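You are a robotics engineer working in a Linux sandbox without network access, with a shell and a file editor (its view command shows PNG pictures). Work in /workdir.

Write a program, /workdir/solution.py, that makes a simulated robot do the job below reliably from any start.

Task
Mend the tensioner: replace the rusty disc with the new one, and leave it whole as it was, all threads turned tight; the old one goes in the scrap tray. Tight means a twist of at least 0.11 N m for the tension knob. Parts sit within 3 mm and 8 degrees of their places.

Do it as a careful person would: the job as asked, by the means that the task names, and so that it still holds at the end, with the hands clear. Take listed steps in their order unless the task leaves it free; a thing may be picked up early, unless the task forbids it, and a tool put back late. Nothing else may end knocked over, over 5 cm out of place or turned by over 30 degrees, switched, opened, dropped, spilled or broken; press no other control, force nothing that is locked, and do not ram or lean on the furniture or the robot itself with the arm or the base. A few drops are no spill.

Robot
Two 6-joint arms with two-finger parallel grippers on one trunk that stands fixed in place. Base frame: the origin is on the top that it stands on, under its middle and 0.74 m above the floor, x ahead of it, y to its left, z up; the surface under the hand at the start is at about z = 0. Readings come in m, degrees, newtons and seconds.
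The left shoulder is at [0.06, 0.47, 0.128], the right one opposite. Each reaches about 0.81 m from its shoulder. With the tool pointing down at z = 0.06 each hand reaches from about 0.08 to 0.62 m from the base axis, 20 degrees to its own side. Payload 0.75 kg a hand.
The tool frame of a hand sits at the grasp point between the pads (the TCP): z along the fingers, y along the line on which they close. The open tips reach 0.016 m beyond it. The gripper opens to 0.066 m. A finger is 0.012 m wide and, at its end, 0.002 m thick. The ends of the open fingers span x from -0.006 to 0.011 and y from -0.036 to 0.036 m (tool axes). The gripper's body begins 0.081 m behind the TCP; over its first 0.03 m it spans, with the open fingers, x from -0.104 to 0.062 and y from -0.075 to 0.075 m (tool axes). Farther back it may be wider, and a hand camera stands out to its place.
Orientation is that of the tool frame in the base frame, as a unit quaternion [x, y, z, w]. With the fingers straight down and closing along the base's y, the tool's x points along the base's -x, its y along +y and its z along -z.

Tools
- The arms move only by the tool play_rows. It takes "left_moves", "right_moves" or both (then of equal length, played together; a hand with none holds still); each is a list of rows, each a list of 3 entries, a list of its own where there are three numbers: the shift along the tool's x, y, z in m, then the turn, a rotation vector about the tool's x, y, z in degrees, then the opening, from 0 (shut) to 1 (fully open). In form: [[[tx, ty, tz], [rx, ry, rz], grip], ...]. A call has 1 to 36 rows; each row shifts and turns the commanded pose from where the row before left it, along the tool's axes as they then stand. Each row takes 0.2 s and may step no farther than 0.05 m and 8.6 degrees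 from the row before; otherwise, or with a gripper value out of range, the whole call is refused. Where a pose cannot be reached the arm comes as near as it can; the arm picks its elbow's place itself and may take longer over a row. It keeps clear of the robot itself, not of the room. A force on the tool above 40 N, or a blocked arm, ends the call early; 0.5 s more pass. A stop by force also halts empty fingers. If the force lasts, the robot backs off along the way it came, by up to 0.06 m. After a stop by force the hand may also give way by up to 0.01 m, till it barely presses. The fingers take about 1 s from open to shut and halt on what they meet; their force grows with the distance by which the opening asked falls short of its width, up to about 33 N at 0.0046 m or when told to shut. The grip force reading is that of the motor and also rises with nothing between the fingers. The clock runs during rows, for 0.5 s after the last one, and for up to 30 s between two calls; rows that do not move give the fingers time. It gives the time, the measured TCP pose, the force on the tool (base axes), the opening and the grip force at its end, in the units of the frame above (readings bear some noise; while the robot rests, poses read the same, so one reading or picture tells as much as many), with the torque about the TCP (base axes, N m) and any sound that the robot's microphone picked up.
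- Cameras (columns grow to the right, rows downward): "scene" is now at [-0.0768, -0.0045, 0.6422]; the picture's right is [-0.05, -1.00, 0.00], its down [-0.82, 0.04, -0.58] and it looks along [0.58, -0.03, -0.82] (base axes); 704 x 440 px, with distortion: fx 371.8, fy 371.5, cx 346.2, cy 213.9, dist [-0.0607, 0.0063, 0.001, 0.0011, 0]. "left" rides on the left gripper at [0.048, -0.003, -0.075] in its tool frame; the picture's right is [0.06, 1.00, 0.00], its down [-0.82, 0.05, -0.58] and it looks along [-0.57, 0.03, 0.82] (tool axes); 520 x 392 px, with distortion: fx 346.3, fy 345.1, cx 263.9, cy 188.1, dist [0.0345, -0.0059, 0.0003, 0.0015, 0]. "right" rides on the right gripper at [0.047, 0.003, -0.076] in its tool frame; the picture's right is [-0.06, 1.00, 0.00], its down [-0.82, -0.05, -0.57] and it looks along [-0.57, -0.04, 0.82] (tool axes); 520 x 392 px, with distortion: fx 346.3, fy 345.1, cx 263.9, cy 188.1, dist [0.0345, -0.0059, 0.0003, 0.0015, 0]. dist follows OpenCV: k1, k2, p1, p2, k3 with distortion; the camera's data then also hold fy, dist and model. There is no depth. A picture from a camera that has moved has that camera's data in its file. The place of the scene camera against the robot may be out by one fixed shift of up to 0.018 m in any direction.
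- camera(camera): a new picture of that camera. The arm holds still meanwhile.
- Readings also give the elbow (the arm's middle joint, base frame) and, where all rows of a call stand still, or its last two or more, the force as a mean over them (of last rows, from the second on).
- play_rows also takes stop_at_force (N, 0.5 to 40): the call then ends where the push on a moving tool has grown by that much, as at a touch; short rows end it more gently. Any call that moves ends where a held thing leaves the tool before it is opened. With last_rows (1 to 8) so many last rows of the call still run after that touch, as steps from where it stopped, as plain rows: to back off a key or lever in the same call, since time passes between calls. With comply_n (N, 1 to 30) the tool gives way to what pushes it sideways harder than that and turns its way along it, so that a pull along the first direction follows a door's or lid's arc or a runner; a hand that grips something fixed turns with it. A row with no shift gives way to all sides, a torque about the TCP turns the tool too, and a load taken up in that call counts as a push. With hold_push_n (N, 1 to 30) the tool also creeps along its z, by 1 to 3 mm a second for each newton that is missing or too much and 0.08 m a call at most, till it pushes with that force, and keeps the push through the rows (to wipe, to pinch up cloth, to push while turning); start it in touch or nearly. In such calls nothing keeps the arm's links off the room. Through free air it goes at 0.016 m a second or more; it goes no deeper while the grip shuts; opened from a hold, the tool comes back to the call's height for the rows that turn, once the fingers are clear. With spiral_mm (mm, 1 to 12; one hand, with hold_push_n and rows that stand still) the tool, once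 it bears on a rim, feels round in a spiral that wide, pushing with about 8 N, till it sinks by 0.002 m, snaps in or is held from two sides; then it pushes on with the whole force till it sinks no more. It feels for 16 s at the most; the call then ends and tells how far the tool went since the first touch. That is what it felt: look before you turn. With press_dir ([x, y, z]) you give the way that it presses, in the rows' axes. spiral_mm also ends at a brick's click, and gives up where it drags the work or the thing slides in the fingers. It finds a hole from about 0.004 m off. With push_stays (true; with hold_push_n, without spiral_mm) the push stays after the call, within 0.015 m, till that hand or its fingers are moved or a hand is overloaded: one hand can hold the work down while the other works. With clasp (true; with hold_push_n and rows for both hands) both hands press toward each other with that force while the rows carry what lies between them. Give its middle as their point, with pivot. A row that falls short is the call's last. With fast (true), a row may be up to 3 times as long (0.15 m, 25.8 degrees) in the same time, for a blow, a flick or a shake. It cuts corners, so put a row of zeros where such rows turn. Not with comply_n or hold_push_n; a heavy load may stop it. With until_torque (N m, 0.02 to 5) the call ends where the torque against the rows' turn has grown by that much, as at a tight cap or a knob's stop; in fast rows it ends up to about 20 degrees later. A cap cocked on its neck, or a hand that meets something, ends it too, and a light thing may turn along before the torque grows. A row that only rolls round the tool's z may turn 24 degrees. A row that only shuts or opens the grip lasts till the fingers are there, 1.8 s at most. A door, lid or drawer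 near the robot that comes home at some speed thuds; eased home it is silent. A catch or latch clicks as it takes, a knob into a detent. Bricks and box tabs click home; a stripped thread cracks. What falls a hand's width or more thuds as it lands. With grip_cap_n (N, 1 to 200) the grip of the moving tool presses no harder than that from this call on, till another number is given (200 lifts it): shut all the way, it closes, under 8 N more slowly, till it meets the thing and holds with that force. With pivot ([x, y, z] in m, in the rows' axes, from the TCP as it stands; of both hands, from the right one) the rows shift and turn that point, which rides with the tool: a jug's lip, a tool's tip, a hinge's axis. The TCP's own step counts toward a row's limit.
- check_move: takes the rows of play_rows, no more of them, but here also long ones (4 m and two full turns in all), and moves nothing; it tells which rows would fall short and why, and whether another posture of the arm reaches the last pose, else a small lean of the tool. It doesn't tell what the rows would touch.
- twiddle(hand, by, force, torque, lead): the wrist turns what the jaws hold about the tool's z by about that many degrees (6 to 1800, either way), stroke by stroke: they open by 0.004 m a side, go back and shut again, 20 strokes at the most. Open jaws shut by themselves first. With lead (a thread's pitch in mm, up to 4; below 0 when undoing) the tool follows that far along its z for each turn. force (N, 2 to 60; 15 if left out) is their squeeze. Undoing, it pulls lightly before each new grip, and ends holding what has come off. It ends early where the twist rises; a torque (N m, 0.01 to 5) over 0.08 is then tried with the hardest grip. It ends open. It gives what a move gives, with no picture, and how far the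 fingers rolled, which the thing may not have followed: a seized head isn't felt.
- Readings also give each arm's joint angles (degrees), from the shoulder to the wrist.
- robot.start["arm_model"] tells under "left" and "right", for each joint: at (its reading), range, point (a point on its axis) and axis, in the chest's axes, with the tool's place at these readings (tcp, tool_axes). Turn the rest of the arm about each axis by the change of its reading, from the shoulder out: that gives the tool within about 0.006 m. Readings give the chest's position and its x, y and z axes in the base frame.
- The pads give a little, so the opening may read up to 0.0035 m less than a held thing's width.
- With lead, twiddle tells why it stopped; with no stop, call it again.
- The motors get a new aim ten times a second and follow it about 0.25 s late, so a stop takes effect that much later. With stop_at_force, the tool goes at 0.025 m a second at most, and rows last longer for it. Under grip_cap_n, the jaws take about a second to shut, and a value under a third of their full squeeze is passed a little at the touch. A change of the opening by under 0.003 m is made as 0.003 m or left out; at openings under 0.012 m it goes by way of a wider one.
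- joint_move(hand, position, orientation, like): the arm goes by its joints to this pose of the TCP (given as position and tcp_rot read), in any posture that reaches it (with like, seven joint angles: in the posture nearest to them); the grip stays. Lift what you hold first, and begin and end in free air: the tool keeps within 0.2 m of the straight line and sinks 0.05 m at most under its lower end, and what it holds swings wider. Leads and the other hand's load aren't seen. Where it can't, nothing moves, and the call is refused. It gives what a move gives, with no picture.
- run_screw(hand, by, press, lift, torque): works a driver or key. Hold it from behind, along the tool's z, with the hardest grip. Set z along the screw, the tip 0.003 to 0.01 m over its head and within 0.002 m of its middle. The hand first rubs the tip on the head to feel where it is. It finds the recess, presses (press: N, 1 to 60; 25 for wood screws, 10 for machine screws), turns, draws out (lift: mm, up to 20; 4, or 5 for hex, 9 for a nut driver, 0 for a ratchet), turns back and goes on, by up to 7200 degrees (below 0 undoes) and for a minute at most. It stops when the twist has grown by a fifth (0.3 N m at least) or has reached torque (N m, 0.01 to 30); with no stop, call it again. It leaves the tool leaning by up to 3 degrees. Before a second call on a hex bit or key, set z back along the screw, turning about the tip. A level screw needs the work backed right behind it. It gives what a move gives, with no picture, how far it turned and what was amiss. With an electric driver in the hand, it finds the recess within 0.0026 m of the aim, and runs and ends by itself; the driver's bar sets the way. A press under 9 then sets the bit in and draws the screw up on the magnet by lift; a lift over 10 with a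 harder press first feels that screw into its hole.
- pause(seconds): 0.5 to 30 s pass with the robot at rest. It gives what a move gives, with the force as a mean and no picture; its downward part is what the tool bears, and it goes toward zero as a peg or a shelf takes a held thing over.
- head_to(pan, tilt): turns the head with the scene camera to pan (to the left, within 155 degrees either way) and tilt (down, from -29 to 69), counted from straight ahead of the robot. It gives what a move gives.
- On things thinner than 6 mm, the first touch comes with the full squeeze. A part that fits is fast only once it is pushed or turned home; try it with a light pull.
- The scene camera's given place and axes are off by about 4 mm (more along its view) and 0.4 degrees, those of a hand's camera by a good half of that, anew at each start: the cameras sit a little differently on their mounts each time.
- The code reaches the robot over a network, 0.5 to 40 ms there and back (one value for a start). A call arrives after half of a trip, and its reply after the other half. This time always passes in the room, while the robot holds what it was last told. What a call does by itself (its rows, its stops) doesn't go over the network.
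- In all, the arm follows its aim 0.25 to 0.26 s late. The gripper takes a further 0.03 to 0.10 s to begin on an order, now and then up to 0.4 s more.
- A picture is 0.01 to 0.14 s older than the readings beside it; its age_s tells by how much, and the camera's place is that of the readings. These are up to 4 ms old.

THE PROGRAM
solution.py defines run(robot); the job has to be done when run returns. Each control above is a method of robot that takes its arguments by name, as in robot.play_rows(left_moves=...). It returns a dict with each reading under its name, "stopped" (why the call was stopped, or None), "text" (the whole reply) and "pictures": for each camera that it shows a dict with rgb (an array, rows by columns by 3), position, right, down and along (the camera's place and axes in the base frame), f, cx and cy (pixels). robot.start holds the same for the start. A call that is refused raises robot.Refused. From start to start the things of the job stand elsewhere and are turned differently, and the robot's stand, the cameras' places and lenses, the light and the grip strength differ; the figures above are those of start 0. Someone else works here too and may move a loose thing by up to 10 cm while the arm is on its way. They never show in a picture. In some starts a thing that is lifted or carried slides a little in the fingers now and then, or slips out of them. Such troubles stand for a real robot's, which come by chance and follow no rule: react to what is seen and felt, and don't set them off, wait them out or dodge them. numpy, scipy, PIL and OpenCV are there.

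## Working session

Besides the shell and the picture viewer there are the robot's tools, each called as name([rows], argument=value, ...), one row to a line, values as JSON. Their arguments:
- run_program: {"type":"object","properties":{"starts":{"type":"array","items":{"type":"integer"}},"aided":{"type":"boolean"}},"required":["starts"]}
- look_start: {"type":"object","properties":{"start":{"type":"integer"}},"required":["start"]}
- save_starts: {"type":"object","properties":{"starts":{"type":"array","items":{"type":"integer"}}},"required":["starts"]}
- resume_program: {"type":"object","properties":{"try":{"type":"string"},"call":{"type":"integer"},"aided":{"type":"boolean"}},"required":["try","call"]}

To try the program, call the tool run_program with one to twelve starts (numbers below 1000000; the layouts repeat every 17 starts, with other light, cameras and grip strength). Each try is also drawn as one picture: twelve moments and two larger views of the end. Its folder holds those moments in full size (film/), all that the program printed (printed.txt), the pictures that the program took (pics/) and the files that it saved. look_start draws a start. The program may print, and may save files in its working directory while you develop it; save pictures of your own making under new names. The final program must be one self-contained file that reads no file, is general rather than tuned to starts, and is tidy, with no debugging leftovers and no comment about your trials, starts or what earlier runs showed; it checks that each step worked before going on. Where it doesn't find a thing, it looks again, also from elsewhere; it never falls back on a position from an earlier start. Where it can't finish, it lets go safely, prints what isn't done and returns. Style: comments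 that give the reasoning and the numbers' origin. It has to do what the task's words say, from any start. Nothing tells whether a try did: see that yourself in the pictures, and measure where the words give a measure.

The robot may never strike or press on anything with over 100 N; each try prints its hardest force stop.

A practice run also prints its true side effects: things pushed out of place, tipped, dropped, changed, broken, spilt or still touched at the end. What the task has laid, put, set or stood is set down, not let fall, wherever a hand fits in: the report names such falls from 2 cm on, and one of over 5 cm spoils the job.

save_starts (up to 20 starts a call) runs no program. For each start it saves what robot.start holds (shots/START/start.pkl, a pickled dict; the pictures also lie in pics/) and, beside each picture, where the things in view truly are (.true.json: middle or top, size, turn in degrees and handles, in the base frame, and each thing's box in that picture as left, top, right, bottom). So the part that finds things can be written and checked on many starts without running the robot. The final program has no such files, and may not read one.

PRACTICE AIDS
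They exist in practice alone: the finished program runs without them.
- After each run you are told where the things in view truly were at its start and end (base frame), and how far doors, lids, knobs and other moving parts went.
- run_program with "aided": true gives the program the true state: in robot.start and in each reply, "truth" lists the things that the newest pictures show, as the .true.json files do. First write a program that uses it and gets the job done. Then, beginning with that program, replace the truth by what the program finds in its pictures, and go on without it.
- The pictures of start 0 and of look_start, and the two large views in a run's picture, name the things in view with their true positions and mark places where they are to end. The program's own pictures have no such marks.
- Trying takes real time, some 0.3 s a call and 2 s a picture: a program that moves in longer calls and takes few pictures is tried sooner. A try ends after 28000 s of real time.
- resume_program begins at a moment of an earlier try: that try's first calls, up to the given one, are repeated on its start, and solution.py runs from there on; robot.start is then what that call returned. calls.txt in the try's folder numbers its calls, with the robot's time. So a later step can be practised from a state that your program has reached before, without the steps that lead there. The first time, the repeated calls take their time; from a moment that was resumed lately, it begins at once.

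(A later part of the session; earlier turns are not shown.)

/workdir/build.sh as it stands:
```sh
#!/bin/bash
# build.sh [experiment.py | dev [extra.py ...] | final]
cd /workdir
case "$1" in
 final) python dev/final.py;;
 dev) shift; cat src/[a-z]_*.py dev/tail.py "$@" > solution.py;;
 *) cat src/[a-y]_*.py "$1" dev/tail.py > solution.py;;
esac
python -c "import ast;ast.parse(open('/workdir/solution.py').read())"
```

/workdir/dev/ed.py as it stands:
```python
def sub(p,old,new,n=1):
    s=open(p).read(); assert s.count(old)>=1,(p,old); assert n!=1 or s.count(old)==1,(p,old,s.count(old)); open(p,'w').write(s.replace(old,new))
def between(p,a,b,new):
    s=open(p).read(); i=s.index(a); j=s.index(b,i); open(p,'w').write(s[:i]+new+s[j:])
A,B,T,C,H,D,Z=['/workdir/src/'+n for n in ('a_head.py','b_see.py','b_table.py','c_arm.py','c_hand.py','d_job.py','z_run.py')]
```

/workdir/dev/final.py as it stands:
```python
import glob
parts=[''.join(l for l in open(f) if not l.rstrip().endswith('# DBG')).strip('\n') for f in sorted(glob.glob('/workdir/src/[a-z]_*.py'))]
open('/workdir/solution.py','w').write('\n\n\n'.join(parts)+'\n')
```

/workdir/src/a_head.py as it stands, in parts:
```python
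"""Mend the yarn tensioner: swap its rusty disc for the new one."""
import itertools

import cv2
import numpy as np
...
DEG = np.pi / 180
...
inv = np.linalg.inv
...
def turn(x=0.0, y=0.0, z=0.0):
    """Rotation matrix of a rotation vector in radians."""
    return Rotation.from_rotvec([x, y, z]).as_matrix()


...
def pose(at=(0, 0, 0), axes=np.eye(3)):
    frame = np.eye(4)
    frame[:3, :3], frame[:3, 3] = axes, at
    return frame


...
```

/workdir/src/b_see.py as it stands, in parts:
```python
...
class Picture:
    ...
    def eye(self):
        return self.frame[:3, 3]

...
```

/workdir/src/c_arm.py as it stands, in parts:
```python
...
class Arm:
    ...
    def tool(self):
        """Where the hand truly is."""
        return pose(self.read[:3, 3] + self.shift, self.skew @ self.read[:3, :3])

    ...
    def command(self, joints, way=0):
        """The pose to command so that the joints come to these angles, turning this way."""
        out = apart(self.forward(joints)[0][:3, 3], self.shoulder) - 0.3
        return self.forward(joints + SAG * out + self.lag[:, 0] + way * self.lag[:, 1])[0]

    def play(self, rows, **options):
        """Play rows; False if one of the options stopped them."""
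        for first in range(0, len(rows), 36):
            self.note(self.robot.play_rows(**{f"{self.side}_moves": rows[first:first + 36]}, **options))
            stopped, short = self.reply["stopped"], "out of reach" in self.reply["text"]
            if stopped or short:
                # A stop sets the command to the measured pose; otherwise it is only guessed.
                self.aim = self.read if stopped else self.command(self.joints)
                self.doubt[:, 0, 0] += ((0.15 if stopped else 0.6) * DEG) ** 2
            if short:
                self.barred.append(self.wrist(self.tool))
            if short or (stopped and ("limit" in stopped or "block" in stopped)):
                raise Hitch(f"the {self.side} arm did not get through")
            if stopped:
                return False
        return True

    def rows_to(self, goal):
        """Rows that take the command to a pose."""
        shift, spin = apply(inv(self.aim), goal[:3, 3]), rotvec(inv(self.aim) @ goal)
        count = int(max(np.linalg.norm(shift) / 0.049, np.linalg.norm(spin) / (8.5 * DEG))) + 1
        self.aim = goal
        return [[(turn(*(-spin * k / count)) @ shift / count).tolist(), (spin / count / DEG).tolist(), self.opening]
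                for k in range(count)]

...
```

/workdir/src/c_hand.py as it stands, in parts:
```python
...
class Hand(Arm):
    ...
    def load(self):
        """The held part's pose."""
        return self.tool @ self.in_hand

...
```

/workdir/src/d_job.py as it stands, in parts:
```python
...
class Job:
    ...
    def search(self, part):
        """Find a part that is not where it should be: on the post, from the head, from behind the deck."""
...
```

```bash
cd /workdir && cat > /tmp/a.py <<'E'
import pickle, numpy as np, sys, re
from scipy.spatial.transform import Rotation as R
np.set_printoptions(precision=1,suppress=True,linewidth=200)
def P(r,s):
    f=np.eye(4); f[:3,:3]=R.from_quat(r[s+'_tcp_rot']).as_matrix(); f[:3,3]=r[s+'_position']; return f
def step(c,row):
    d=np.eye(4); d[:3,:3]=R.from_rotvec(np.radians(row[1])).as_matrix(); d[:3,3]=row[0]; return c@d
def diff(c,p): return np.r_[(c-p)[:3,3]*1000,np.degrees(R.from_matrix(c[:3,:3]@p[:3,:3].T).as_rotvec())]
for run in '011_start13 011_start4 011_start6 012_start0 012_start1 014_start6 019_start309 021_start502 021_start504'.split():
  L=pickle.load(open(f'runs/{run}/log.pkl','rb'))
  C={s:P(L[0][2],s) for s in('left','right')}; show=0; alt={}
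  for i,(n,k,r) in enumerate(L):
    if n!='play_rows': continue
    for s in C:
        rows=k.get(s+'_moves')
        if not rows: continue
        st=r['stopped'] or ''
        if 'out of reach' in r['text']:
            line=[l for l in r['text'].split('\n') if 'out of reach' in l][0]
            print(run,i,len(rows),line[:260])
            m=int(re.search(r'row (\d+)',line).group(1))
            a=C[s]
            for row in rows[:m-1]: a=step(a,row)
            b=step(a,rows[m-1]); c=b
            for row in rows[m:]: c=step(c,row)
            alt={'before':a,'upto':b,'all':c,'read':P(r,s)}; show=4; side=s
            print('    at',*[f'{n} {diff(v,P(r,s))}' for n,v in alt.items()])
            C[s]=P(r,s); continue
        if 'measured one' in st: C[s]=P(r,s)
        elif "row's line" in st:
            m=int(re.search(r'row (\d+)',st).group(1))
            for row in rows[:m-1]: C[s]=step(C[s],row)
            d=C[s][:3,:3]@rows[m-1][0]; t=(P(r,s)[:3,3]-C[s][:3,3])@d/(d@d)
            C[s]=step(C[s],[np.array(rows[m-1][0])*t,np.array(rows[m-1][1])*np.clip(t,0,1)])
        else:
            for row in rows: C[s]=step(C[s],row)
        if show and s==side:
            for n in alt:
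                for row in rows: alt[n]=step(alt[n],row)
            show-=1
            print('   ',i,*[f'{n} {diff(v,P(r,s))}' for n,v in alt.items()])
E
python /tmp/a.py | head -90
```

```text
011_start13 94 16 right hand out of reach, approached as far as the arm can: row 2 (row 2: the arm is stretched; short by 0.01 m and 0.0 degrees)
    at before [ 3.   4.3 -4.4  1.3 -0.4  0.1] upto [ 0.5 -0.  35.1  2.6 -0.9 -0.4] all [-3.7 -8.4 50.3  1.5 -0.2 -0.3] read [0. 0. 0. 0. 0. 0.]
    96 before [  5.    3.5 -19.8  -0.6  -0.1   0.5] upto [ 0.3 -2.9 14.9  0.8 -0.6  0. ] all [-2.8 -9.6 33.9 -0.3  0.1  0. ] read [  2.4   1.2 -10.8  -1.8   0.3   0.4]
    97 before [  5.    3.4 -24.3  -1.5   0.9   0.4] upto [-0.9 -0.9  4.9 -0.2  0.4 -0.1] all [-4.7 -9.  28.7 -1.2  1.1 -0.1] read [  1.7  -0.3 -10.   -2.8   1.3   0.3]
    99 before [  4.1   2.2 -21.6  -1.1   0.4   0.1] upto [-1.4 -1.1  7.9  0.2 -0.  -0.3] all [ -5.7 -10.1  31.4  -0.9   0.7  -0.3] read [ 0.4 -2.5 -7.5 -2.4  0.8  0.1]
    101 before [  4.7   1.8 -21.9  -1.3   0.4   0.3] upto [-0.6 -0.8  7.5  0.  -0.  -0.2] all [ -5.3 -10.3  31.   -1.    0.6  -0.1] read [ 0.8 -3.5 -7.8 -2.6  0.8  0.2]
011_start4 94 21 right hand out of reach, approached as far as the arm can: row 12 (row 12: the arm would meet the robot's body; short by 0.017 m and 5.0 degrees)
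    at before [ -2.4  -8.7 -14.   -1.8   0.9  -0.6] upto [ -4.9  11.8 -15.9  -0.3   0.1   5. ] all [ -8.7  49.6 -55.8   3.4  -2.   16.6] read [0. 0. 0. 0. 0. 0.]
011_start4 96 19 right hand out of reach, approached as far as the arm can: row 1 (row 1: the arm would meet the robot's body; short by 0.004 m and 0.0 degrees)
    at before [ 0.7 -3.2  2.5 -0.1 -0.1 -0.2] upto [ 0.7  3.6 -2.9  0.5 -0.3  0.2] all [ -0.2  69.9 -41.2   8.1  -3.5  15.9] read [0. 0. 0. 0. 0. 0.]
    97 before [ 1.1 -4.8  2.6 -0.4 -0.2 -0.1] upto [ 1.1  2.  -2.8  0.2 -0.3  0.3] all [  0.2  68.3 -41.1   7.7  -3.6  16. ] read [ 0.4 -1.6  0.1 -0.4 -0.   0.1]
011_start4 98 8 right hand out of reach, approached as far as the arm can: row 1 (row 1: the arm would meet the robot's body; short by 0.011 m and 2.0 degrees)
    at before [ 0.5 -1.5  0.2 -0.4 -0.   0.1] upto [-1.6  9.  -2.5  0.2 -0.1  2. ] all [-1.5 60.1 50.5 11.2 -4.9 15.9] read [0. 0. 0. 0. 0. 0.]
    100 before [ 2.5  1.1  6.2  0.5 -0.5 -0.3] upto [ 5.8 12.2  1.9  1.1 -0.6  1.6] all [43.7 72.2 27.9 12.2 -5.3 15.6] read [ 1.7  2.4  4.9  0.9 -0.5 -0.4]
    101 before [ 2.3  0.6  8.6  0.4 -0.7 -0.3] upto [10.4 10.9  2.8  1.  -0.8  1.6] all [86.7 77.2  0.4 12.1 -5.5 15.5] read [ 1.3  2.2  6.4  0.7 -0.7 -0.4]
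    103 before [ 5.1  0.2  4.   0.1 -0.6 -1.1] upto [13.3 11.  -1.7  0.6 -0.7  0.8] all [91.5 85.1 -3.  11.8 -5.4 14.8] read [ 4.1  2.   1.9  0.4 -0.6 -1.2]
    105 before [  7.   -4.  -16.9  -2.1  -0.1  -2.9] upto [ 15.2   7.1 -22.7  -1.5  -0.2  -1. ] all [ 95.   87.6 -23.    9.7  -4.9  12.9] read [  6.   -2.  -19.1  -1.7  -0.   -3. ]
011_start6 95 14 right hand out of reach, approached as far as the arm can: row 5 (row 5: the arm is stretched; short by 0.008 m and 1.0 degrees)
    at before [ -1.3  -6.1 -25.7  -2.2   1.   -0.1] upto [ 0.1 -0.2 22.4  2.2 -0.2 -0. ] all [ -4.8 -15.2  -8.9  -5.3   1.9  -0.1] read [0. 0. 0. 0. 0. 0.]
    97 before [ -0.9  -5.7 -21.9  -3.9   1.5   0.2] upto [1.  0.9 3.9 0.5 0.2 0.3] all [ -3.9 -14.3  10.3  -7.    2.4   0.2] read [ 1.1  0.5 -7.3 -1.7  0.5  0.3]
    98 before [-1.6 -8.2 -8.2 -3.1  0.9  0.4] upto [ 1.5  1.8  7.7  1.4 -0.3  0.5] all [ -5.  -18.9  31.4  -6.2   1.8   0.5] read [ 1.5 -0.4  1.1 -0.9 -0.1  0.5]
    100 before [ -2.  -10.6 -10.8  -3.5   1.1   0.1] upto [ 1.9  2.4  4.7  1.  -0.1  0.2] all [ -6.  -23.3  29.2  -6.6   2.    0.2] read [ 1.7 -1.3 -1.8 -1.2  0.1  0.3]
    102 before [ -3.4 -12.6 -10.8  -3.5   1.3   0.2] upto [1.2 2.7 4.5 0.9 0.1 0.2] all [ -7.9 -26.9  29.3  -6.6   2.2   0.2] read [ 0.9 -2.1 -1.9 -1.3  0.3  0.3]
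012_start0 274 36 right hand out of reach, approached as far as the arm can: row 16 (row 16: joint 6 at its end (1 is at the shoulder); short by 0.002 m and 4.0 degrees)
    at before [ 0.9  0.8 -3.2 -0.1  0.4 -3. ] upto [ 0.9  0.8 -3.2  0.1  0.2  3.4] all [  0.6  -0.1   7.    3.7  -3.3 123.5] read [0. 0. 0. 0. 0. 0.]
012_start0 275 29 right hand out of reach, approached as far as the arm can: row 2 (row 2: joint 6 at its end (1 is at the shoulder); short by 0.005 m and 2.0 degrees)
    at before [ 0.2 -2.9  6.8  0.8 -0.5  0.3] upto [-0.6 -6.7  8.4  0.8 -0.5  1.8] all [ -62.2 -323.   143.4    3.8   -0.9  128.9] read [0. 0. 0. 0. 0. 0.]
012_start0 276 29 right hand out of reach, approached as far as the arm can: row 2 (row 2: joint 6 at its end (1 is at the shoulder); short by 0.006 m and 2.0 degrees)
    at before [ 0.4 -1.6  5.7  0.9  0.3  0.3] upto [-0.4 -5.4  7.3  0.9  0.3  1.8] all [ -61.9 -321.8  142.3    2.9   -0.4  128.7] read [0. 0. 0. 0. 0. 0.]
012_start0 277 29 right hand out of reach, approached as far as the arm can: row 2 (row 2: joint 6 at its end (1 is at the shoulder); short by 0.004 m and 2.0 degrees)
    at before [ 1.8 -0.3  0.6 -0.1  0.2  0.6] upto [ 0.8 -4.   2.2 -0.   0.3  2.1] all [ -60.1 -319.4  136.2    1.6   -0.9  128.7] read [0. 0. 0. 0. 0. 0.]
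012_start0 278 29 right hand out of reach, approached as far as the arm can: row 2 (row 2: joint 6 at its end (1 is at the shoulder); short by 0.005 m and 2.0 degrees)
    at before [ 0.7 -2.  -0.9  0.1 -0.   0.3] upto [-0.3 -5.5  0.6  0.2  0.   1.8] all [ -59.3 -318.7  128.6    0.8   -1.5  128.5] read [0. 0. 0. 0. 0. 0.]
012_start0 279 29 right hand out of reach, approached as far as the arm can: row 2 (row 2: joint 6 at its end (1 is at the shoulder); short by 0.005 m and 2.0 degrees)
    at before [ 3.1 -0.2 -0.6  0.1  0.4  0.4] upto [ 2.2 -3.8  0.8  0.1  0.4  1.9] all [ -55.8 -316.2  121.3   -0.5   -1.9  128.3] read [0. 0. 0. 0. 0. 0.]
012_start1 113 21 left hand out of reach, approached as far as the arm can: row 15 (row 15: the arm would meet the robot's body; short by 0.007 m and 5.0 degrees)
    at before [-3.  -3.6  3.5 -1.   0.7 -1.7] upto [-7.3 -7.8 -0.1 -1.2  0.7 -6.7] all [-12.7 -14.3   1.2  -2.1   0.2 -16.3] read [0. 0. 0. 0. 0. 0.]
012_start1 114 7 left hand out of reach, approached as far as the arm can: row 3 (row 3: the arm would meet the robot's body; short by 0.007 m and 0.0 degrees)
    at before [ 0.6  0.  12.7 -1.6 -0.5  0.6] upto [ 0.3  0.2 23.3 -1.6 -0.5  0.5] all [ 0.1  0.9 23.8 -0.4 -0.2  0.3] read [0. 0. 0. 0. 0. 0.]
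012_start1 115 6 left hand out of reach, approached as far as the arm can: row 3 (row 3: the arm would meet the robot's body; short by 0.004 m and 0.0 degrees)
    at before [-0.1  0.4  2.7 -0.9 -0.   0.2] upto [-0.3  0.5 10.9 -0.9  0.   0.2] all [-0.3  1.   2.6  0.4  0.3  0. ] read [0. 0. 0. 0. 0. 0.]
    116 before [ 3.3 -4.8 -4.2  2.6  0.3 -0.1] upto [ 3.3 -4.8  3.9  2.6  0.3 -0.1] all [ 5.7 -7.8  4.9  3.9  0.6 -0.3] read [ 5.3 -7.9 -0.1  3.5  0.3 -0.3]
012_start1 125 23 left hand out of reach, approached as far as the arm can: row 17 (row 17: the arm would meet the robot's body; short by 0.016 m and 3.0 degrees)
    at before [  0.6   6.4 -18.2   2.5   0.3   0.5] upto [ -3.7 -15.3 -28.    2.5   0.2  -3.8] all [-10.8 -58.1 -39.    1.6   0.  -11.6] read [0. 0. 0. 0. 0. 0.]
    126 before [  0.7   7.5 -15.    2.4   0.4   1. ] upto [ -3.6 -14.2 -24.9   2.4   0.3  -3.2] all [-10.7 -56.8 -35.9   1.5   0.1 -11.1] read [ 0.   1.6  3.1 -0.1  0.1  0.6]
    127 before [  0.2   6.7 -16.5   2.5   0.6   0.9] upto [ -4.2 -15.  -26.3   2.5   0.5  -3.3] all [-11.5 -57.6 -37.3   1.6   0.3 -11.2] read [-0.5  0.8  1.7  0.   0.3  0.4]
    128 before [-3.2  1.7  2.9  3.3  0.4  1.1] upto [ 21.7 -27.4  -7.    3.3   0.3  -3.1] all [ 67.5 -86.8 -24.3   2.3   0.1 -11. ] read [-1.6  1.9  4.1  0.8  0.1  0.7]
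012_start1 137 23 left hand out of reach, approached as far as the arm can: row 18 (row 18: the arm would meet the robot's body; short by 0.021 m and 3.0 degrees)
    at before [-0.9 -1.1 -0.4  0.5  0.2  0.2] upto [ -5.  -19.   -7.7   0.3   0.2  -3.2] all [ -9.4 -44.2  -8.9  -1.    0.3  -7.6] read [0. 0. 0. 0. 0. 0.]
012_start1 138 6 left hand out of reach, approached as far as the arm can: row 1 (row 1: the arm would meet the robot's body; short by 0.006 m and 0.0 degrees)
    at before [ 0.8  0.7 -4.1 -0.2  0.1  0.2] upto [ 0.6 -0.  12.  -1.4 -0.2  0.2] all [ 0.6  0.9 25.4 -0.2  0.1  0.2] read [0. 0. 0. 0. 0. 0.]
014_start6 121 7 left hand out of reach, approached as far as the arm can: row 3 (row 3: the arm would meet the robot's body; short by 0.007 m and 0.0 degrees)
    at before [-1.7  2.  -4.5  0.7  0.4 -0.1] upto [ -3.    1.3 -15.4   0.6   0.4  -0.1] all [ -2.7  -1.9 -14.9  -0.8   0.   -0.2] read [0. 0. 0. 0. 0. 0.]
014_start6 122 9 left hand out of reach, approached as far as the arm can: row 5 (row 5: the arm would meet the robot's body; short by 0.007 m and 0.0 degrees)
    at before [ 1.1 -3.2 25.7 -3.  -0.8 -0.3] upto [ 1.  -2.9 37.  -3.4 -0.9 -0.3] all [ 1.  -2.1 34.9 -2.4 -0.7 -0.1] read [0. 0. 0. 0. 0. 0.]
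    123 before [ 0.7 -1.4 13.2 -1.6 -0.3  0. ] upto [ 0.6 -0.9 24.5 -2.  -0.4  0. ] all [ 0.8 -0.7 22.4 -1.  -0.2  0.2] read [  0.2  -0.1 -12.5   1.4   0.5   0.3]
    124 before [ 2.1 -2.1  1.4  0.2 -0.1  0.2] upto [ 1.9 -0.8  9.8 -0.1 -0.2  0.1] all [ 1.3 -2.7 15.5  0.9 -0.   0.3] read [ 1.3 -7.8 -1.2  3.3  0.7  0.4]
014_start6 133 22 left hand out of reach, approached as far as the arm can: row 18 (row 18: the arm would meet the robot's body; short by 0.016 m and 0.0 degrees)
    at before [ -1.4  -1.4 -22.3   2.8   0.7   0.4] upto [ -3.5 -16.1 -28.8   2.9   0.7   0.4] all [ -4.9 -28.6 -25.1   2.    0.6   0.3] read [0. 0. 0. 0. 0. 0.]
014_start6 134 6 left hand out of reach, approached as far as the arm can: row 3 (row 3: the arm would meet the robot's body; short by 0.008 m and 0.0 degrees)
    at before [ 0.5  0.1 13.6 -1.7 -0.2 -0.2] upto [ 0.4  0.6 21.6 -1.7 -0.3 -0.2] all [ 0.6  1.4 12.6 -0.3  0.  -0.1] read [0. 0. 0. 0. 0. 0.]
014_start6 135 5 left hand out of reach, approached as far as the arm can: row 5 (row 5: the arm would meet the robot's body; short by 0.01 m and 1.0 degrees)
    at before [ 0.6  0.2 10.6 -1.1 -0.4  0.1] upto [ 0.5  0.7 -2.1  0.2 -0.1  0.3] all [ 0.5  0.7 -2.1  0.2 -0.1  0.3] read [0. 0. 0. 0. 0. 0.]
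    136 before [ 0.8 -3.2  1.9  1.9 -0.1  0.2] upto [ 0.5 -5.8 -1.1  3.2  0.2  0.3] all [ 0.5 -5.8 -1.1  3.2  0.2  0.3] read [ 2.3 -6.3 -0.7  3.   0.3  0. ]
014_start6 145 22 left hand out of reach, approached as far as the arm can: row 18 (row 18: the arm would meet the robot's body; short by 0.014 m and 0.0 degrees)
    at before [ -1.6   3.2 -20.    2.4   0.4   0.1] upto [ -4.1 -11.6 -25.8   2.4   0.4   0.1] all [ -6.2 -24.1 -21.3   1.4   0.2   0. ] read [0. 0. 0. 0. 0. 0.]
019_start309 87 5 right hand out of reach, approached as far as the arm can: row 3 (row 3: the arm would meet the robot's body; short by 0.004 m and 0.0 degrees)
    at before [-1.   3.4 14.2  1.9 -0.1  0.1] upto [-2.4  3.3 18.2  1.9 -0.1  0.1] all [-3.4  1.8  7.1  0.3  0.1  0.5] read [0. 0. 0. 0. 0. 0.]
019_start309 88 4 right hand out of reach, approached as far as the arm can: row 1 (row 1: the arm would meet the robot's body; short by 0.013 m and 2.0 degrees)
    at before [ 0.4  0.3 -0.8  0.   0.   0. ] upto [ 0.3  2.  13.   1.6 -0.2 -0.4] all [-1.7  0.3  4.8 -0.   0.   0. ] read [0. 0. 0. 0. 0. 0.]
019_start309 89 4 right hand out of reach, approached as far as the arm can: row 4 (row 4: the arm would meet the robot's body; short by 0.012 m and 2.0 degrees)
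    at before [-0.9 -1.4  0.8 -0.1  0.  -0.2] upto [ -1.8  -3.  -10.3  -1.7   0.2   0.2] all [ -1.8  -3.  -10.3  -1.7   0.2   0.2] read [0. 0. 0. 0. 0. 0.]
    90 before [-1.1  3.3  1.3 -2.3 -0.4 -0.1] upto [ 0.4  5.9 -1.7 -3.9 -0.2  0.2] all [ 0.4  5.9 -1.7 -3.9 -0.2  0.2] read [ 0.6  4.5  0.1 -2.2 -0.4  0. ]
    93 before [ -1.   -0.7 -10.4  -1.5  -0.    0.1] upto [ -2.1  -0.1 -23.3  -3.1   0.2   0.4] all [ -2.1  -0.1 -23.3  -3.1   0.2   0.4] read [ -0.4   0.7 -11.1  -1.4  -0.1   0.2]
    95 before [ 0.4 -2.9 -8.3 -1.6 -0.1 -0.2] upto [ -0.9  -3.3 -21.7  -3.1   0.1   0.2] all [ -0.9  -3.3 -21.7  -3.1   0.1   0.2] read [ 1.  -1.3 -8.9 -1.5 -0.1 -0. ]
    97 before [ 0.7 -3.1 -7.1 -1.3 -0.2 -0.4] upto [ -0.3  -3.8 -19.1  -2.9  -0.    0. ] all [ -0.3  -3.8 -19.1  -2.9  -0.    0. ] read [ 1.4 -1.5 -7.8 -1.2 -0.3 -0.2]
021_start502 301 18 right hand out of reach, approached as far as the arm can: row 12 (row 12: the arm would meet the robot's body; short by 0.006 m and 3.0 degrees)
    at before [-1.7  0.9  6.   1.1  0.5 -0.1] upto [-8.2  0.6  5.8  1.   0.6 -2.9] all [ -6.    1.5 -39.    0.1  -0.3  -3.7] read [0. 0. 0. 0. 0. 0.]
    302 before [ 1.1  3.9 -0.1 -0.  -0.4  0.4] upto [-18.4  -1.8   0.3  -0.2  -0.3  -2.4] all [-21.9  -0.  -38.6  -1.1  -1.2  -3.2] read [ 2.   6.2  0.3 -1.1 -1.   0.5]
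    304 before [0.8 2.6 2.9 0.7 0.4 0.2] upto [-3.9 -2.4  2.5  0.5  0.5 -2.6] all [ -2.4  -1.6 -41.4  -0.3  -0.4  -3.3] read [ 1.7  3.4 -2.9 -0.4 -0.1  0.4]
    306 before [2.4 0.3 2.7 0.5 0.  0.4] upto [-1.4 -5.7  2.2  0.3  0.1 -2.4] all [  0.8  -5.8 -41.6  -0.6  -0.8  -3.1] read [ 3.6  0.4 -3.3 -0.6 -0.5  0.6]
    308 before [2.5 3.1 3.2 0.8 0.4 0.3] upto [-3.8 -2.7  2.8  0.6  0.4 -2.5] all [ -2.1  -2.9 -40.3  -0.2  -0.5  -3.3] read [ 3.9  3.1 -1.8 -0.3 -0.2  0.4]
021_start504 188 15 right hand out of reach, approached as far as the arm can: row 10 (row 10: the arm would meet the robot's body; short by 0.02 m and 0.0 degrees)
    at before [ 3.8 -4.5 -1.5 -0.7  0.5 -0.3] upto [-11.7   8.2 -18.9  -0.9   0.3  -0.3] all [-34.7  30.5 -38.4   0.4  -0.1  -0.4] read [0. 0. 0. 0. 0. 0.]
    189 before [ 5.5 -3.6  4.2 -0.1 -0.4 -0.2] upto [-10.5   9.3 -12.6  -0.3  -0.6  -0.2] all [-34.6  28.3 -33.7   1.   -1.   -0.2] read [ 1.  -0.3  5.4  0.6 -0.9  0.1]
    191 before [ 3.8 -3.   6.5  0.7  0.2 -0. ] upto [-11.7   9.8 -11.3   0.6   0.   -0.1] all [-35.2  30.3 -25.1   1.8  -0.4  -0.1] read [-1.9  0.8 11.7  1.4 -0.3  0.3]
    193 before [ 7.5 -3.8  6.9  0.8  0.3 -0.1] upto [ -7.9   9.  -10.9   0.6   0.2  -0.1] all [-31.2  30.2 -24.1   1.9  -0.2  -0.2] read [ 1.9  0.6 12.5  1.5 -0.2  0.2]
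    195 before [ 5.5 -3.5  6.6  0.8  0.4  0. ] upto [ -9.9   9.2 -11.1   0.7   0.3  -0. ] all [-33.2  30.6 -25.4   1.9  -0.1  -0. ] read [ 0.3  0.9 11.5  1.5 -0.   0.3]
021_start504 197 12 right hand out of reach, approached as far as the arm can: row 6 (row 6: the arm would meet the robot's body; short by 0.026 m and 0.0 degrees)
    at before [ 2.9  8.8 11.5  1.5 -0.1  0.4] upto [-14.4 -17.1  -0.3   1.4  -0.1   0.4] all [-54.7 -76.3 -29.2   0.6   0.1   0.5] read [0. 0. 0. 0. 0. 0.]Exception ignored on flushing sys.stdout:
BrokenPipeError: [Errno 32] Broken pipe
```

```bash
cd /workdir && sed -n 314,345p runs/021_start502/dbg.txt | cut -c1-200; cat > /tmp/a.py <<'E'
import pickle, numpy as np
np.set_printoptions(precision=4,suppress=True,linewidth=200)
L=pickle.load(open('runs/021_start502/log.pkl','rb'))
for i in range(308,313):
    n,k,r=L[i]
    print(i,n,{a:b for a,b in k.items() if 'moves' not in a}, list(k))
    for row in k.get('right_moves',[]): print('    ',np.array(row[0])*1000,np.array(row[1]),row[2])
    print('   ',r.get('right_position'),r.get('right_contact_force'),r.get('right_joint angles'),r['stopped'])
    print(r['text'][-400:])
E
python /tmp/a.py
```

```text
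300 SHIFT knob [-71.99  43.89   0.  ]
300   fetch knob right [0.1227, -0.1355, 0.0098] -60.87 0.0 0.0049
301 !! play_rows 447.0 ["right hand out of reach, approached as far as the arm can: row 12 (row 12: the arm would meet the robot's body; short by 0.006 m and 3.0 degrees)"]
301 HITCH the right arm did not get through
302        move r 15 [-2.9   4.5  -2.24] F [-0.1  0.4  0.3] 
304        move r 15 [ 6.73  1.43 -3.39] F [-0.9 -0.2 -0.3] 
305   skew right [ 0.52 -2.78  2.94] [0.   0.   0.47] [ 0.08  0.27 -0.63] [0. 0. 0. 0.]
306        move r 5 [ 4.42 -0.43 -2.52] F [0.3 1.4 0.9] 
307   skew right [ 0.35 -2.74  3.12] [0.   0.   0.31] [ 0.35 -0.37  0.16] [0. 0. 0. 0.]
308        move r 5 [2.1  2.49 0.14] F [-0.6 -1.4 -0.3] 
309   skew right [ 0.21 -2.88  3.26] [ 0.    0.   -0.08] [0.05 0.14 0.4 ] [0. 0. 0. 0.]
309   survey [0.2618, -0.0986, 0.009] [0.0, 0.0, -0.2537] new [0.1825, -0.2761, 0.0202]
309   fetch knob right [0.1227, -0.1355, 0.0098] 87.7463 10.0 0.0094
310        move r 21 [-3.17 -1.18 -6.44] F [0.5 2.1 0.4] 
311   seen knob 9.8121 [0. 0. 0.] 0 0.0
311 HITCH the knob is not where it was
312        move r 7 [-3.    0.2  -3.57] F [0.1 1.1 0.5] *
313        move r 20 [ 8.8   8.8  -2.92] F [-0.5  0.7 -0.8] 
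316        move r 15 [-4.14 -0.14  2.83] F [-0.8 -1.6 -0.7] 
317   skew right [ 0.38 -2.64  2.92] [0.   0.   0.16] [ 0.27  3.01 -0.25] [0. 0. 0. 0.]
318        move r 5 [-0.65  1.49 -0.81] F [-1.3 -0.8  0.2] 
319   skew right [ 0.31 -2.61  3.13] [0.  0.  0.3] [ 0.73  2.41 -0.14] [0. 0. 0. 0.]
320        move r 5 [-0.39  1.11  2.45] F [1.8 2.  0. ] 
321   skew right [ 0.45 -2.73  3.32] [0.   0.   0.53] [ 0.5   2.96 -0.22] [0. 0. 0. 0.]
321   survey [0.2616, -0.0986, 0.009] [0.0, 0.0, -0.2739] new [0.1825, -0.2761, 0.0202]
322        move r 13 [ 5.5   4.3  -8.53] F [ 0.  -0.3  0.9] 
323       spot [ 0.19 -0.17  0.02] 0.66666603
324        move r 14 [6.   0.   4.22] F [ 0.4 -0.6 -0.8] 
325   seen knob 9.2269 [ 3.62 -5.22  0.23] 36 0.75
325   fetch knob right [0.1936, -0.1792, 0.0092] -0.2739 0.0 0.0104
326        move r 5 [4.52 1.38 1.55] F [-0.4 -0.8  0.4] 
327   seen knob 9.5229 [ 0.57 -0.14  0.3 ] 34 0.71
308 play_rows {} ['right_moves']
     [ -0.9883 -17.3869  -4.0382] [-0.2318 -1.2574 -0.0053] 0.5833333333333333
     [ -1.0347 -24.3377   4.1815] [ 0.2634  0.013  -0.2423] 0.5833333333333333
     [ -0.501  -13.093    2.2819] [ 0.1431  0.0084 -0.1268] 0.5833333333333333
     [0 0 0] [0 0 0] 0.5833333333333333
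     [2.4424 4.5704 4.2184] [0.0965 1.2262 0.2005] 0.5833333333333333
    [0.2395, -0.1311, 0.1639] [-0.6, -1.4, -0.3] [61.1, 6.8, 0.0, 93.8, 1.9, 81.1, 64.1] None
0.6, -1.4, -0.3]
right_ft_torque: [0.05, -0.06, 0.0]
right_grip_width: 0.0387
right_finger_force: 0.0
right_joint angles: [61.1, 6.8, 0.0, 93.8, 1.9, 81.1, 64.1]
right_elbow: [0.106, -0.387, 0.4189]
right joints allow a turn about the tool's z of: [110.0, -230.0]
chest position: [-0.0001, -0.0001, 0.1281]
chest axes: [[1.0, 0.0, 0.0], [0.0, 1.0, 0.0], [0.0, 0.0, 1.0]]
head pan, tilt: [-17.9, 50.0]
309 camera {'camera': 'right'} ['camera']
    None None None None
taken
310 play_rows {} ['right_moves']
     [ 1.0022 -3.806  -3.4636] [-0.144  -1.383  -1.1448] 0.5833333333333333
     [ 2.6537 -0.2149  1.7703] [-0.1972 -0.1725 -2.0179] 0.5833333333333333
     [ 4.1956 -0.2039  2.7715] [-0.3105 -0.2721 -3.1744] 0.5833333333333333
     [5.5499 0.0188 3.6187] [-0.4097 -0.3589 -4.1761] 0.5833333333333333
     [6.6935 0.4791 4.3121] [-0.4944 -0.4332 -5.023 ] 0.5833333333333333
     [7.5895 1.1702 4.8559] [-0.5645 -0.4952 -5.7151] 0.5833333333333333
     [10.5853  4.2049  5.2282] [-1.2734  0.1092 -5.9369] 0.5833333333333333
     [10.428   4.9889  5.6177] [-1.2821 -0.0386 -6.2911] 0.5833333333333333
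     [8.4063 3.6988 5.8959] [-0.6477 -0.5853 -6.8206] 0.5833333333333333
     [8.0605 4.6563 5.9171] [-0.6569 -0.5943 -6.8959] 0.5833333333333333
     [7.4245 5.4615 5.8225] [-0.6511 -0.5903 -6.8182] 0.5833333333333333
     [6.5581 6.0281 5.6145] [-0.6301 -0.5729 -6.5877] 0.5833333333333333
     [5.5406 6.2909 5.2915] [-0.5939 -0.5419 -6.2044] 0.5833333333333333
     [4.4595 6.211  4.849 ] [-0.5428 -0.497  -5.6686] 0.5833333333333333
     [3.3985 5.7765 4.28  ] [-0.4767 -0.4381 -4.9802] 0.5833333333333333
     [2.4255 4.9981 3.5771] [-0.396  -0.365  -4.1392] 0.5833333333333333
     [1.5822 3.9024 2.7337] [-0.3008 -0.2779 -3.1456] 0.5833333333333333
     [0.8767 2.5225 1.746 ] [-0.1911 -0.1769 -1.9993] 0.5833333333333333
     [0.4485 0.8672 1.1677] [-0.0776  0.0339 -0.6928] 0.5833333333333333
     [0 0 0] [0 0 0] 0.5833333333333333
     [-0.0029 -3.5983  3.1103] [ 0.6628  0.6969 -0.256 ] 0.5833333333333333
    [0.1257, -0.1376, 0.0949] [0.5, 2.1, 0.4] [76.7, -3.3, 0.0, 121.0, 4.5, 53.5, -6.0] None
 2.1, 0.4]
right_ft_torque: [-0.05, 0.01, -0.01]
right_grip_width: 0.0387
right_finger_force: 0.0
right_joint angles: [76.7, -3.3, 0.0, 121.0, 4.5, 53.5, -6.0]
right_elbow: [0.0701, -0.4289, 0.4311]
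right joints allow a turn about the tool's z of: [180.0, -160.0]
chest position: [-0.0001, -0.0001, 0.1281]
chest axes: [[1.0, 0.0, 0.0], [0.0, 1.0, 0.0], [0.0, 0.0, 1.0]]
head pan, tilt: [-17.9, 50.0]
311 camera {'camera': 'right'} ['camera']
    None None None None
taken
312 play_rows {} ['right_moves']
     [ -5.4656  -3.9846 -15.2858] [ 1.0658 -0.9399  3.2591] 0.5833333333333333
     [-1.5386  0.2358 -8.6305] [ 0.0177 -0.0005  0.0284] 0.5833333333333333
     [ -1.8353   0.2837 -10.2983] [ 0.02   -0.0007  0.0344] 0.5833333333333333
     [-1.5368  0.2378 -8.6262] [ 0.0158 -0.0007  0.0295] 0.5833333333333333
     [-0.6442  0.0986 -3.6169] [ 0.0064 -0.0003  0.0127] 0.5833333333333333
     [0 0 0] [0 0 0] 0.5833333333333333
     [3.0493 2.8974 7.6226] [-0.9458  1.0862  0.3167] 0.5833333333333333
    [0.1287, -0.1378, 0.1337] [0.1, 1.1, 0.5] [76.4, -6.2, 0.0, 116.0, 3.7, 61.6, -2.3] None
 1.1, 0.5]
right_ft_torque: [-0.07, -0.02, 0.04]
right_grip_width: 0.0387
right_finger_force: 0.0
right_joint angles: [76.4, -6.2, 0.0, 116.0, 3.7, 61.6, -2.3]
right_elbow: [0.0659, -0.4439, 0.4331]
right joints allow a turn about the tool's z of: [170.0, -170.0]
chest position: [-0.0001, -0.0001, 0.1281]
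chest axes: [[1.0, 0.0, 0.0], [0.0, 1.0, 0.0], [0.0, 0.0, 1.0]]
head pan, tilt: [-17.9, 50.0]
```

```bash
cd /workdir && ./build.sh dev && cat > /tmp/a.py <<'E'
import sys,glob,zlib
sys.path.insert(0,'/workdir'); 
import os; os.chdir('/tmp')
import numpy as np, solution as S
class R: start={}
import __main__
for d in sorted(glob.glob('/workdir/runs/020_start*')):
    for n in (3,5,7):
        try:
            import pickle,io
            class U(pickle.Unpickler):
                def persistent_load(s,k): return None if k in('robot','reply') else getattr(S,k)
                def find_class(s,m,n):
                    return getattr(S,n) if hasattr(S,n) and not m.startswith('numpy') else super().find_class(m,n)
            j=U(io.BytesIO(zlib.decompress(open(f'{d}/state{n}.z','rb').read()))).load()
            print(d[-3:],n,np.round(j.right.lag[:,0]/S.DEG,2),np.round(j.left.lag[:,0]/S.DEG,2) if n==5 else '')
        except Exception as e: print(d,n,e)
E
python /tmp/a.py
```

```text
400 3 [-0.07 -0.07 -0.17  0.26 -0.07 -0.38] 
400 5 [ 0.72  0.3  -0.25 -0.15  0.17  0.58] [-0.16 -0.51 -0.26  0.95 -0.1  -0.55]
400 7 [ 0.19 -0.16  0.2   0.03 -0.51  0.29] 
404 3 [-0.02 -0.09 -0.17 -0.04  0.03  0.15] 
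404 5 [ 0.43  0.13  0.08 -0.25 -0.05  0.47] [-0.21 -0.32 -0.41  0.89 -0.02 -0.26]
404 7 [ 0.1  -0.07 -0.06 -0.03 -0.18  0.08] 
405 3 [-0.08  0.26 -0.44  0.03  0.04  0.04] 
405 5 [ 0.86  0.12  0.13 -0.02 -0.2   0.68] [-0.07  0.18 -0.19  0.06  0.1   0.12]
405 7 [ 0.03 -0.27  0.34  0.1  -0.68 -0.13] 
407 3 [-0.03  0.02 -0.11 -0.01 -0.01  0.1 ] 
407 5 [ 0.89  0.21 -0.12 -0.52 -0.04  0.58] [-0.14 -0.4  -0.3   0.91  0.02 -0.29]
407 7 [-0.08 -0.2   0.3   0.19 -0.55 -0.26] 
408 3 [-0.09  0.08 -0.15  0.15 -0.12 -0.19] 
408 5 [ 0.32  0.5  -0.32 -0.23 -0.08  0.04] [ 0.1   0.02 -0.07 -0.06  0.08  0.3 ]
408 7 [-0.01  0.24 -0.56  0.13  0.05 -0.29] 
409 3 [-0.1  -0.05 -0.17  0.24 -0.09 -0.25] 
409 5 [ 0.4   0.47 -0.51 -0.33  0.07  0.42] [-0.17 -0.51 -0.09  0.89 -0.14 -0.59]
409 7 [-0.11 -0.04  0.08 -0.08 -0.75 -0.12] 
410 3 [-0.12  0.05 -0.33  0.08 -0.01 -0.08] 
410 5 [ 0.41  0.27  0.04 -0.28 -0.17  0.56] [-0.08 -0.62 -0.08  0.83  0.03 -0.24]
410 7 [-0.02  0.02 -0.13 -0.02 -0.51 -0.18] 
411 3 [-0.01 -0.12 -0.05  0.16  0.13 -0.26] 
411 5 [ 0.73  0.56 -0.91  0.01  0.54  0.54] [-0.11 -0.49 -0.29  0.88  0.22 -0.32]
411 7 [ 0.07  0.1   0.27 -0.07 -0.24 -0.02] 
413 3 [-0.07  0.05 -0.17  0.21 -0.13 -0.07] 
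413 5 [ 0.76  0.51 -0.52 -0.29  0.02  0.41] [-0.18 -0.53 -0.23  0.8  -0.04 -0.35]
413 7 [-0.05  0.06 -0.26  0.07 -0.04 -0.13] 
414 3 [ 0.03  0.01 -0.02  0.19 -0.23 -0.08] 
414 5 [ 0.6   0.12  0.21 -0.28 -0.32  0.33] [-0.02  0.26 -0.26 -0.03 -0.    0.22]
414 7 [-0.   -0.09  0.14  0.29 -0.39 -0.33] 
415 3 [-0.16 -0.15 -0.03  0.38 -0.06 -0.37] 
415 5 [-0.08  0.13 -0.14 -0.19  0.29 -0.33] [-0.21 -0.64 -0.1   1.03 -0.02 -0.75]
415 7 [-0.02 -0.13  0.13 -0.04 -0.5   0.04] 
416 3 [ 0.   -0.02 -0.19 -0.25  0.07  0.04] 
416 5 [ 0.72  0.06 -0.26  0.13  0.29  0.44] [ 0.05  0.21 -0.21  0.1   0.04  0.13]
416 7 [ 0.12  0.26 -0.42 -0.01  0.18  0.09] 
```

```bash
cd /workdir && cat > /tmp/a.py <<'E'
import pickle, numpy as np, sys, re, glob
from scipy.spatial.transform import Rotation as R
np.set_printoptions(precision=2,suppress=True,linewidth=200)
def P(r,s):
    f=np.eye(4); f[:3,:3]=R.from_quat(r[s+'_tcp_rot']).as_matrix(); f[:3,3]=r[s+'_position']; return f
def step(c,row):
    d=np.eye(4); d[:3,:3]=R.from_rotvec(np.radians(row[1])).as_matrix(); d[:3,3]=row[0]; return c@d
def diff(c,p): return np.r_[(c-p)[:3,3]*1000,np.degrees(R.from_matrix(c[:3,:3]@p[:3,:3].T).as_rotvec())]
out={'exact':[],'read':[]}; rowsn=[]
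for run in sorted(glob.glob('runs/020_start*')):
  L=pickle.load(open(f'{run}/log.pkl','rb')); s='right'
  for mode in out:
    C=P(L[0][2],s); hist=[]; before=None
    for i,(n,k,r) in enumerate(L):
        rows=k.get(s+'_moves') if n=='play_rows' else None
        if not rows: continue
        st=r['stopped'] or ''
        if 'stop_at_force' in k:
            now=np.mean(hist[-2:],0)
            if before is not None and i-before[0]<12: out[mode].append(now-before[1])
            before=(i,now) if st else None
        if 'measured one' in st or (st and mode=='read'): C=P(r,s)
        elif "row's line" in st:
            m=int(re.search(r'row (\d+)',st).group(1)); rowsn.append((m,len(rows)))
            for row in rows[:m-1]: C=step(C,row)
            d=C[:3,:3]@rows[m-1][0]; t=(P(r,s)[:3,3]-C[:3,3])@d/(d@d+1e-18)
            C=step(C,[np.array(rows[m-1][0])*t,[0,0,0]])
        else:
            for row in rows: C=step(C,row)
        hist.append(diff(C,P(r,s)))
for m,v in out.items(): print(m,len(v),np.mean(v,0),np.sqrt(np.mean(np.square(v),0)))
print(rowsn)
E
python /tmp/a.py
```

```text
exact 30 [ 0.19 -0.03 -0.26  0.02  0.01 -0.03] [0.74 0.88 1.77 0.16 0.16 0.14]
read 30 [ 0.15 -0.09 -0.25  0.17 -0.13 -0.06] [0.85 1.12 1.78 0.34 0.31 0.28]
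[(8, 16), (9, 16), (10, 17), (11, 17), (10, 16), (10, 16), (10, 19), (9, 17), (9, 16), (13, 17), (9, 16), (9, 17), (12, 16), (9, 16), (12, 17), (11, 17), (6, 15), (8, 15), (13, 16), (12, 16), (9, 16), (7, 16), (8, 16), (8, 16), (9, 17), (10, 15), (7, 16), (11, 17), (7, 14), (18, 18), (11, 16), (10, 17), (8, 16), (9, 16), (10, 16), (6, 17), (7, 16), (9, 16), (8, 16), (9, 17), (10, 18), (9, 16), (10, 17), (9, 16), (8, 16), (10, 16), (15, 19), (13, 15), (12, 16)]
```

```bash
cd /workdir && cp -r src old/src_v5 && PYTHONPATH=dev python - <<'E'
from ed import *
sub(A,"import itertools\n","import itertools\nimport re\n")
between(C,'''            if stopped or short:
                # A stop sets''','''            if short:
                self.barred''','''            if stopped and "row's line" in stopped:
                self.rewind(rows[first + int(re.search(r"row (\\d+)", stopped)[1]) - 1:])
            elif stopped or short:
                # Other stops set the command to the measured pose; out of reach it is only guessed.
                # Such guesses end up in the lag, so that is cut back to what a joint shows by itself.
                self.lag[:, 0] = np.clip(self.lag[:, 0], -0.6 * DEG, 0.6 * DEG)
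                self.aim = self.read if stopped else self.command(self.joints)
                self.doubt[:, 0, 0] += ((0.15 if stopped else 0.6) * DEG) ** 2
''')
sub(C,'''    def rows_to(self, goal):''','''    def rewind(self, rows):
        """After a touch in the first of some rows, the command lies on its line, abreast of the tool."""
        for shift, spin, _ in reversed(rows):
            self.aim = self.aim @ inv(pose(shift, turn(*np.radians(spin))))
        way = self.aim[:3, :3] @ rows[0][0]
        self.aim = pose(way * ((self.read - self.aim)[:3, 3] @ way) / (way @ way + 1e-12)) @ self.aim

    def rows_to(self, goal):''')
E
./build.sh dev && cat /tmp/t1.py | head -40 && (cd /tmp && time python /tmp/t1.py 2>&1 | tail -30)
```

```text
import sys; sys.path.insert(0,'/workdir/dev')
from idf import *
dbg=lambda *a:None
import lib; lib.dbg=dbg
class FR:
    def __init__(s,st): s.start=st
    def camera(s,camera): return s.start
for n in range(17):
    st,tr=shot(n); t=time.time(); job=Job(FR(st)); job.withdraw=lambda h:None
    job.calibrate=lambda h:(np.zeros(3),np.array([0,0,1,0.])); job.survey()
    h=job.right
    out=[f"{n} deck {job.deck[:2,3].round(3)} tilt {tilt(job.deck)/DEG:.1f} new room {job.best_room(h,job.new,job.new.place)/MM:.0f}"]
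    for part,hands in ((job.knob,(h,)),(job.cup,(h,)),(job.old,job.hands)):
        h.read=part.grasp(job.on_post(0.1)); h.in_hand=inv(h.read)@job.on_post(0.1); part.on_post=False; h.held=part
        try: f=job.free_spot(part,hands); part.place=f; out.append(f"{part.name[:3]} {heading(f)/DEG:.0f}"+f" @{f[:2,3].round(3)} r{min(job.best_room(x,part,f) for x in hands)/MM:.0f} s{min(x.spare(f[:3,3]) for x in hands)/MM:.0f} m{look_up(depth_inside(job.mat),f[:3,3])/MM:.0f}")
        except Hitch as e: out.append(str(e))
    room=np.minimum(job.tray,deck_distance(job.deck,GRID+TRAY_RIM*UP)-8*MM); tp=GRID[room>room.max()-2*MM].mean(0)+TRAY_FLOOR*UP; out.append(f"tray room {job.best_room(job.left,job.old,pose(tp))/MM:.0f} t {time.time()-t:.1f}")
    print(' | '.join(out))
0 deck [ 0.322 -0.048] tilt 0.0 new room 15 | kno 0 @[ 0.254 -0.1  ] r10 s93 m74 | spr 0 @[ 0.254 -0.15 ] r11 s117 m76 | rus 88 @[ 0.222 -0.05 ] r12 s19 m42 | tray room 16 t 0.9
1 deck [ 0.268 -0.095] tilt 0.0 new room 14 | kno -30 @[ 0.354 -0.11 ] r16 s100 m92 | spr 0 @[ 0.202 -0.14 ] r11 s63 m63 | rus 0 @[0.202 0.   ] r6 s15 m70 | tray room 15 t 0.7
2 deck [ 0.256 -0.081] tilt 0.0 new room 15 | kno -30 @[ 0.346 -0.1  ] r20 s97 m88 | spr -30 @[ 0.342 -0.16 ] r17 s146 m92 | rus -88 @[0.354 0.   ] r11 s10 m80 | tray room 16 t 0.7
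3 deck [ 0.319 -0.035] tilt 0.0 new room 65 | kno -1 @[ 0.25 -0.1 ] r10 s90 m74 | spr 87 @[ 0.282 -0.19 ] r11 s161 m108 | rus -89 @[ 0.218 -0.04 ] r11 s18 m42 | tray room 15 t 0.8
4 deck [ 0.225 -0.029] tilt 0.0 new room 19 | kno -88 @[ 0.31 -0.09] r10 s110 m102 | spr -60 @[ 0.318 -0.14 ] r18 s146 m94 | rus 0 @[ 0.318 -0.01 ] r17 s20 m92 | tray room 15 t 0.6
5 deck [ 0.202 -0.034] tilt 5.5 new room 37 | kno -33 @[ 0.286 -0.12 ] r13 s127 m86 | spr -91 @[ 0.246 -0.2  ] r13 s138 m124 | rus -3 @[0.31 0.  ] r27 s33 m66 | tray room 4 t 0.7
6 deck [ 0.271 -0.044] tilt 0.0 new room 13 | kno 0 @[ 0.202 -0.11 ] r10 s50 m66 | spr 0 @[ 0.37 -0.11] r22 s90 m76 | rus 0 @[0.202 0.   ] r6 s15 m64 | tray room 16 t 0.6
7 deck [ 0.272 -0.096] tilt 8.4 new room 2 | kno -27 @[ 0.374 -0.11 ] r16 s87 m84 | spr 3 @[ 0.398 -0.16 ] r12 s106 m62 | rus -85 @[0.218 0.06 ] r11 s12 m70 | tray room 15 t 0.8
8 deck [ 0.32  -0.035] tilt 4.5 new room 67 | kno -88 @[ 0.366 -0.2  ] r11 s157 m140 | spr -60 @[ 0.314 -0.21 ] r11 s193 m116 | rus -88 @[ 0.218 -0.04 ] r11 s18 m22 | tray room 12 t 1.0
9 deck [ 0.259 -0.087] tilt 0.0 new room 32 | kno -30 @[ 0.346 -0.1  ] r16 s97 m71 | spr -0 @[ 0.19 -0.15] r11 s54 m86 | rus -0 @[0.194 0.   ] r6 s9 m76 | tray room 15 t 0.7
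10 deck [ 0.222 -0.042] tilt 0.0 new room 31 | kno -30 @[ 0.306 -0.11 ] r12 s129 m92 | spr 88 @[ 0.222 -0.2  ] r11 s115 m134 | rus -0 @[0.314 0.   ] r16 s31 m84 | tray room 15 t 0.6
11 deck [ 0.22  -0.026] tilt 0.0 new room 46 | kno -30 @[ 0.302 -0.1  ] r13 s123 m88 | spr 88 @[ 0.222 -0.19 ] r11 s109 m142 | rus 0 @[ 0.31 -0.01] r14 s24 m80 | tray room 15 t 0.7
12 deck [ 0.326 -0.042] tilt 0.0 new room 62 | kno -0 @[ 0.258 -0.1  ] r10 s97 m94 | spr -0 @[ 0.258 -0.15 ] r11 s120 m100 | rus -88 @[ 0.226 -0.04 ] r12 s25 m56 | tray room 15 t 0.9
13 deck [ 0.301 -0.085] tilt 4.1 new room 74 | kno -1 @[ 0.398 -0.17 ] r18 s113 m82 | spr -1 @[ 0.402 -0.11 ] r19 s68 m80 | rus 29 @[0.21 0.01] r11 s19 m32 | tray room 12 t 1.1
14 deck [ 0.208 -0.044] tilt 0.0 new room 27 | kno -30 @[ 0.294 -0.11 ] r13 s128 m108 | spr -60 @[ 0.298 -0.16 ] r18 s156 m104 | rus -0 @[0.302 0.   ] r17 s36 m100 | tray room 15 t 0.7
15 deck [ 0.26  -0.093] tilt 0.0 new room 11 | kno -30 @[ 0.346 -0.11 ] r16 s105 m96 | spr 0 @[ 0.194 -0.15 ] r11 s59 m58 | rus 88 @[0.218 0.06 ] r9 s12 m86 | tray room 15 t 0.7
16 deck [ 0.317 -0.074] tilt 0.0 new room 21 | kno -30 @[ 0.402 -0.16 ] r14 s103 m98 | spr 0 @[ 0.25 -0.1 ] r11 s90 m61 | rus 88 @[ 0.218 -0.04 ] r11 s18 m32 | tray room 15 t 0.7
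real	0m13.348s
user	0m12.555s
sys	0m0.975s
```

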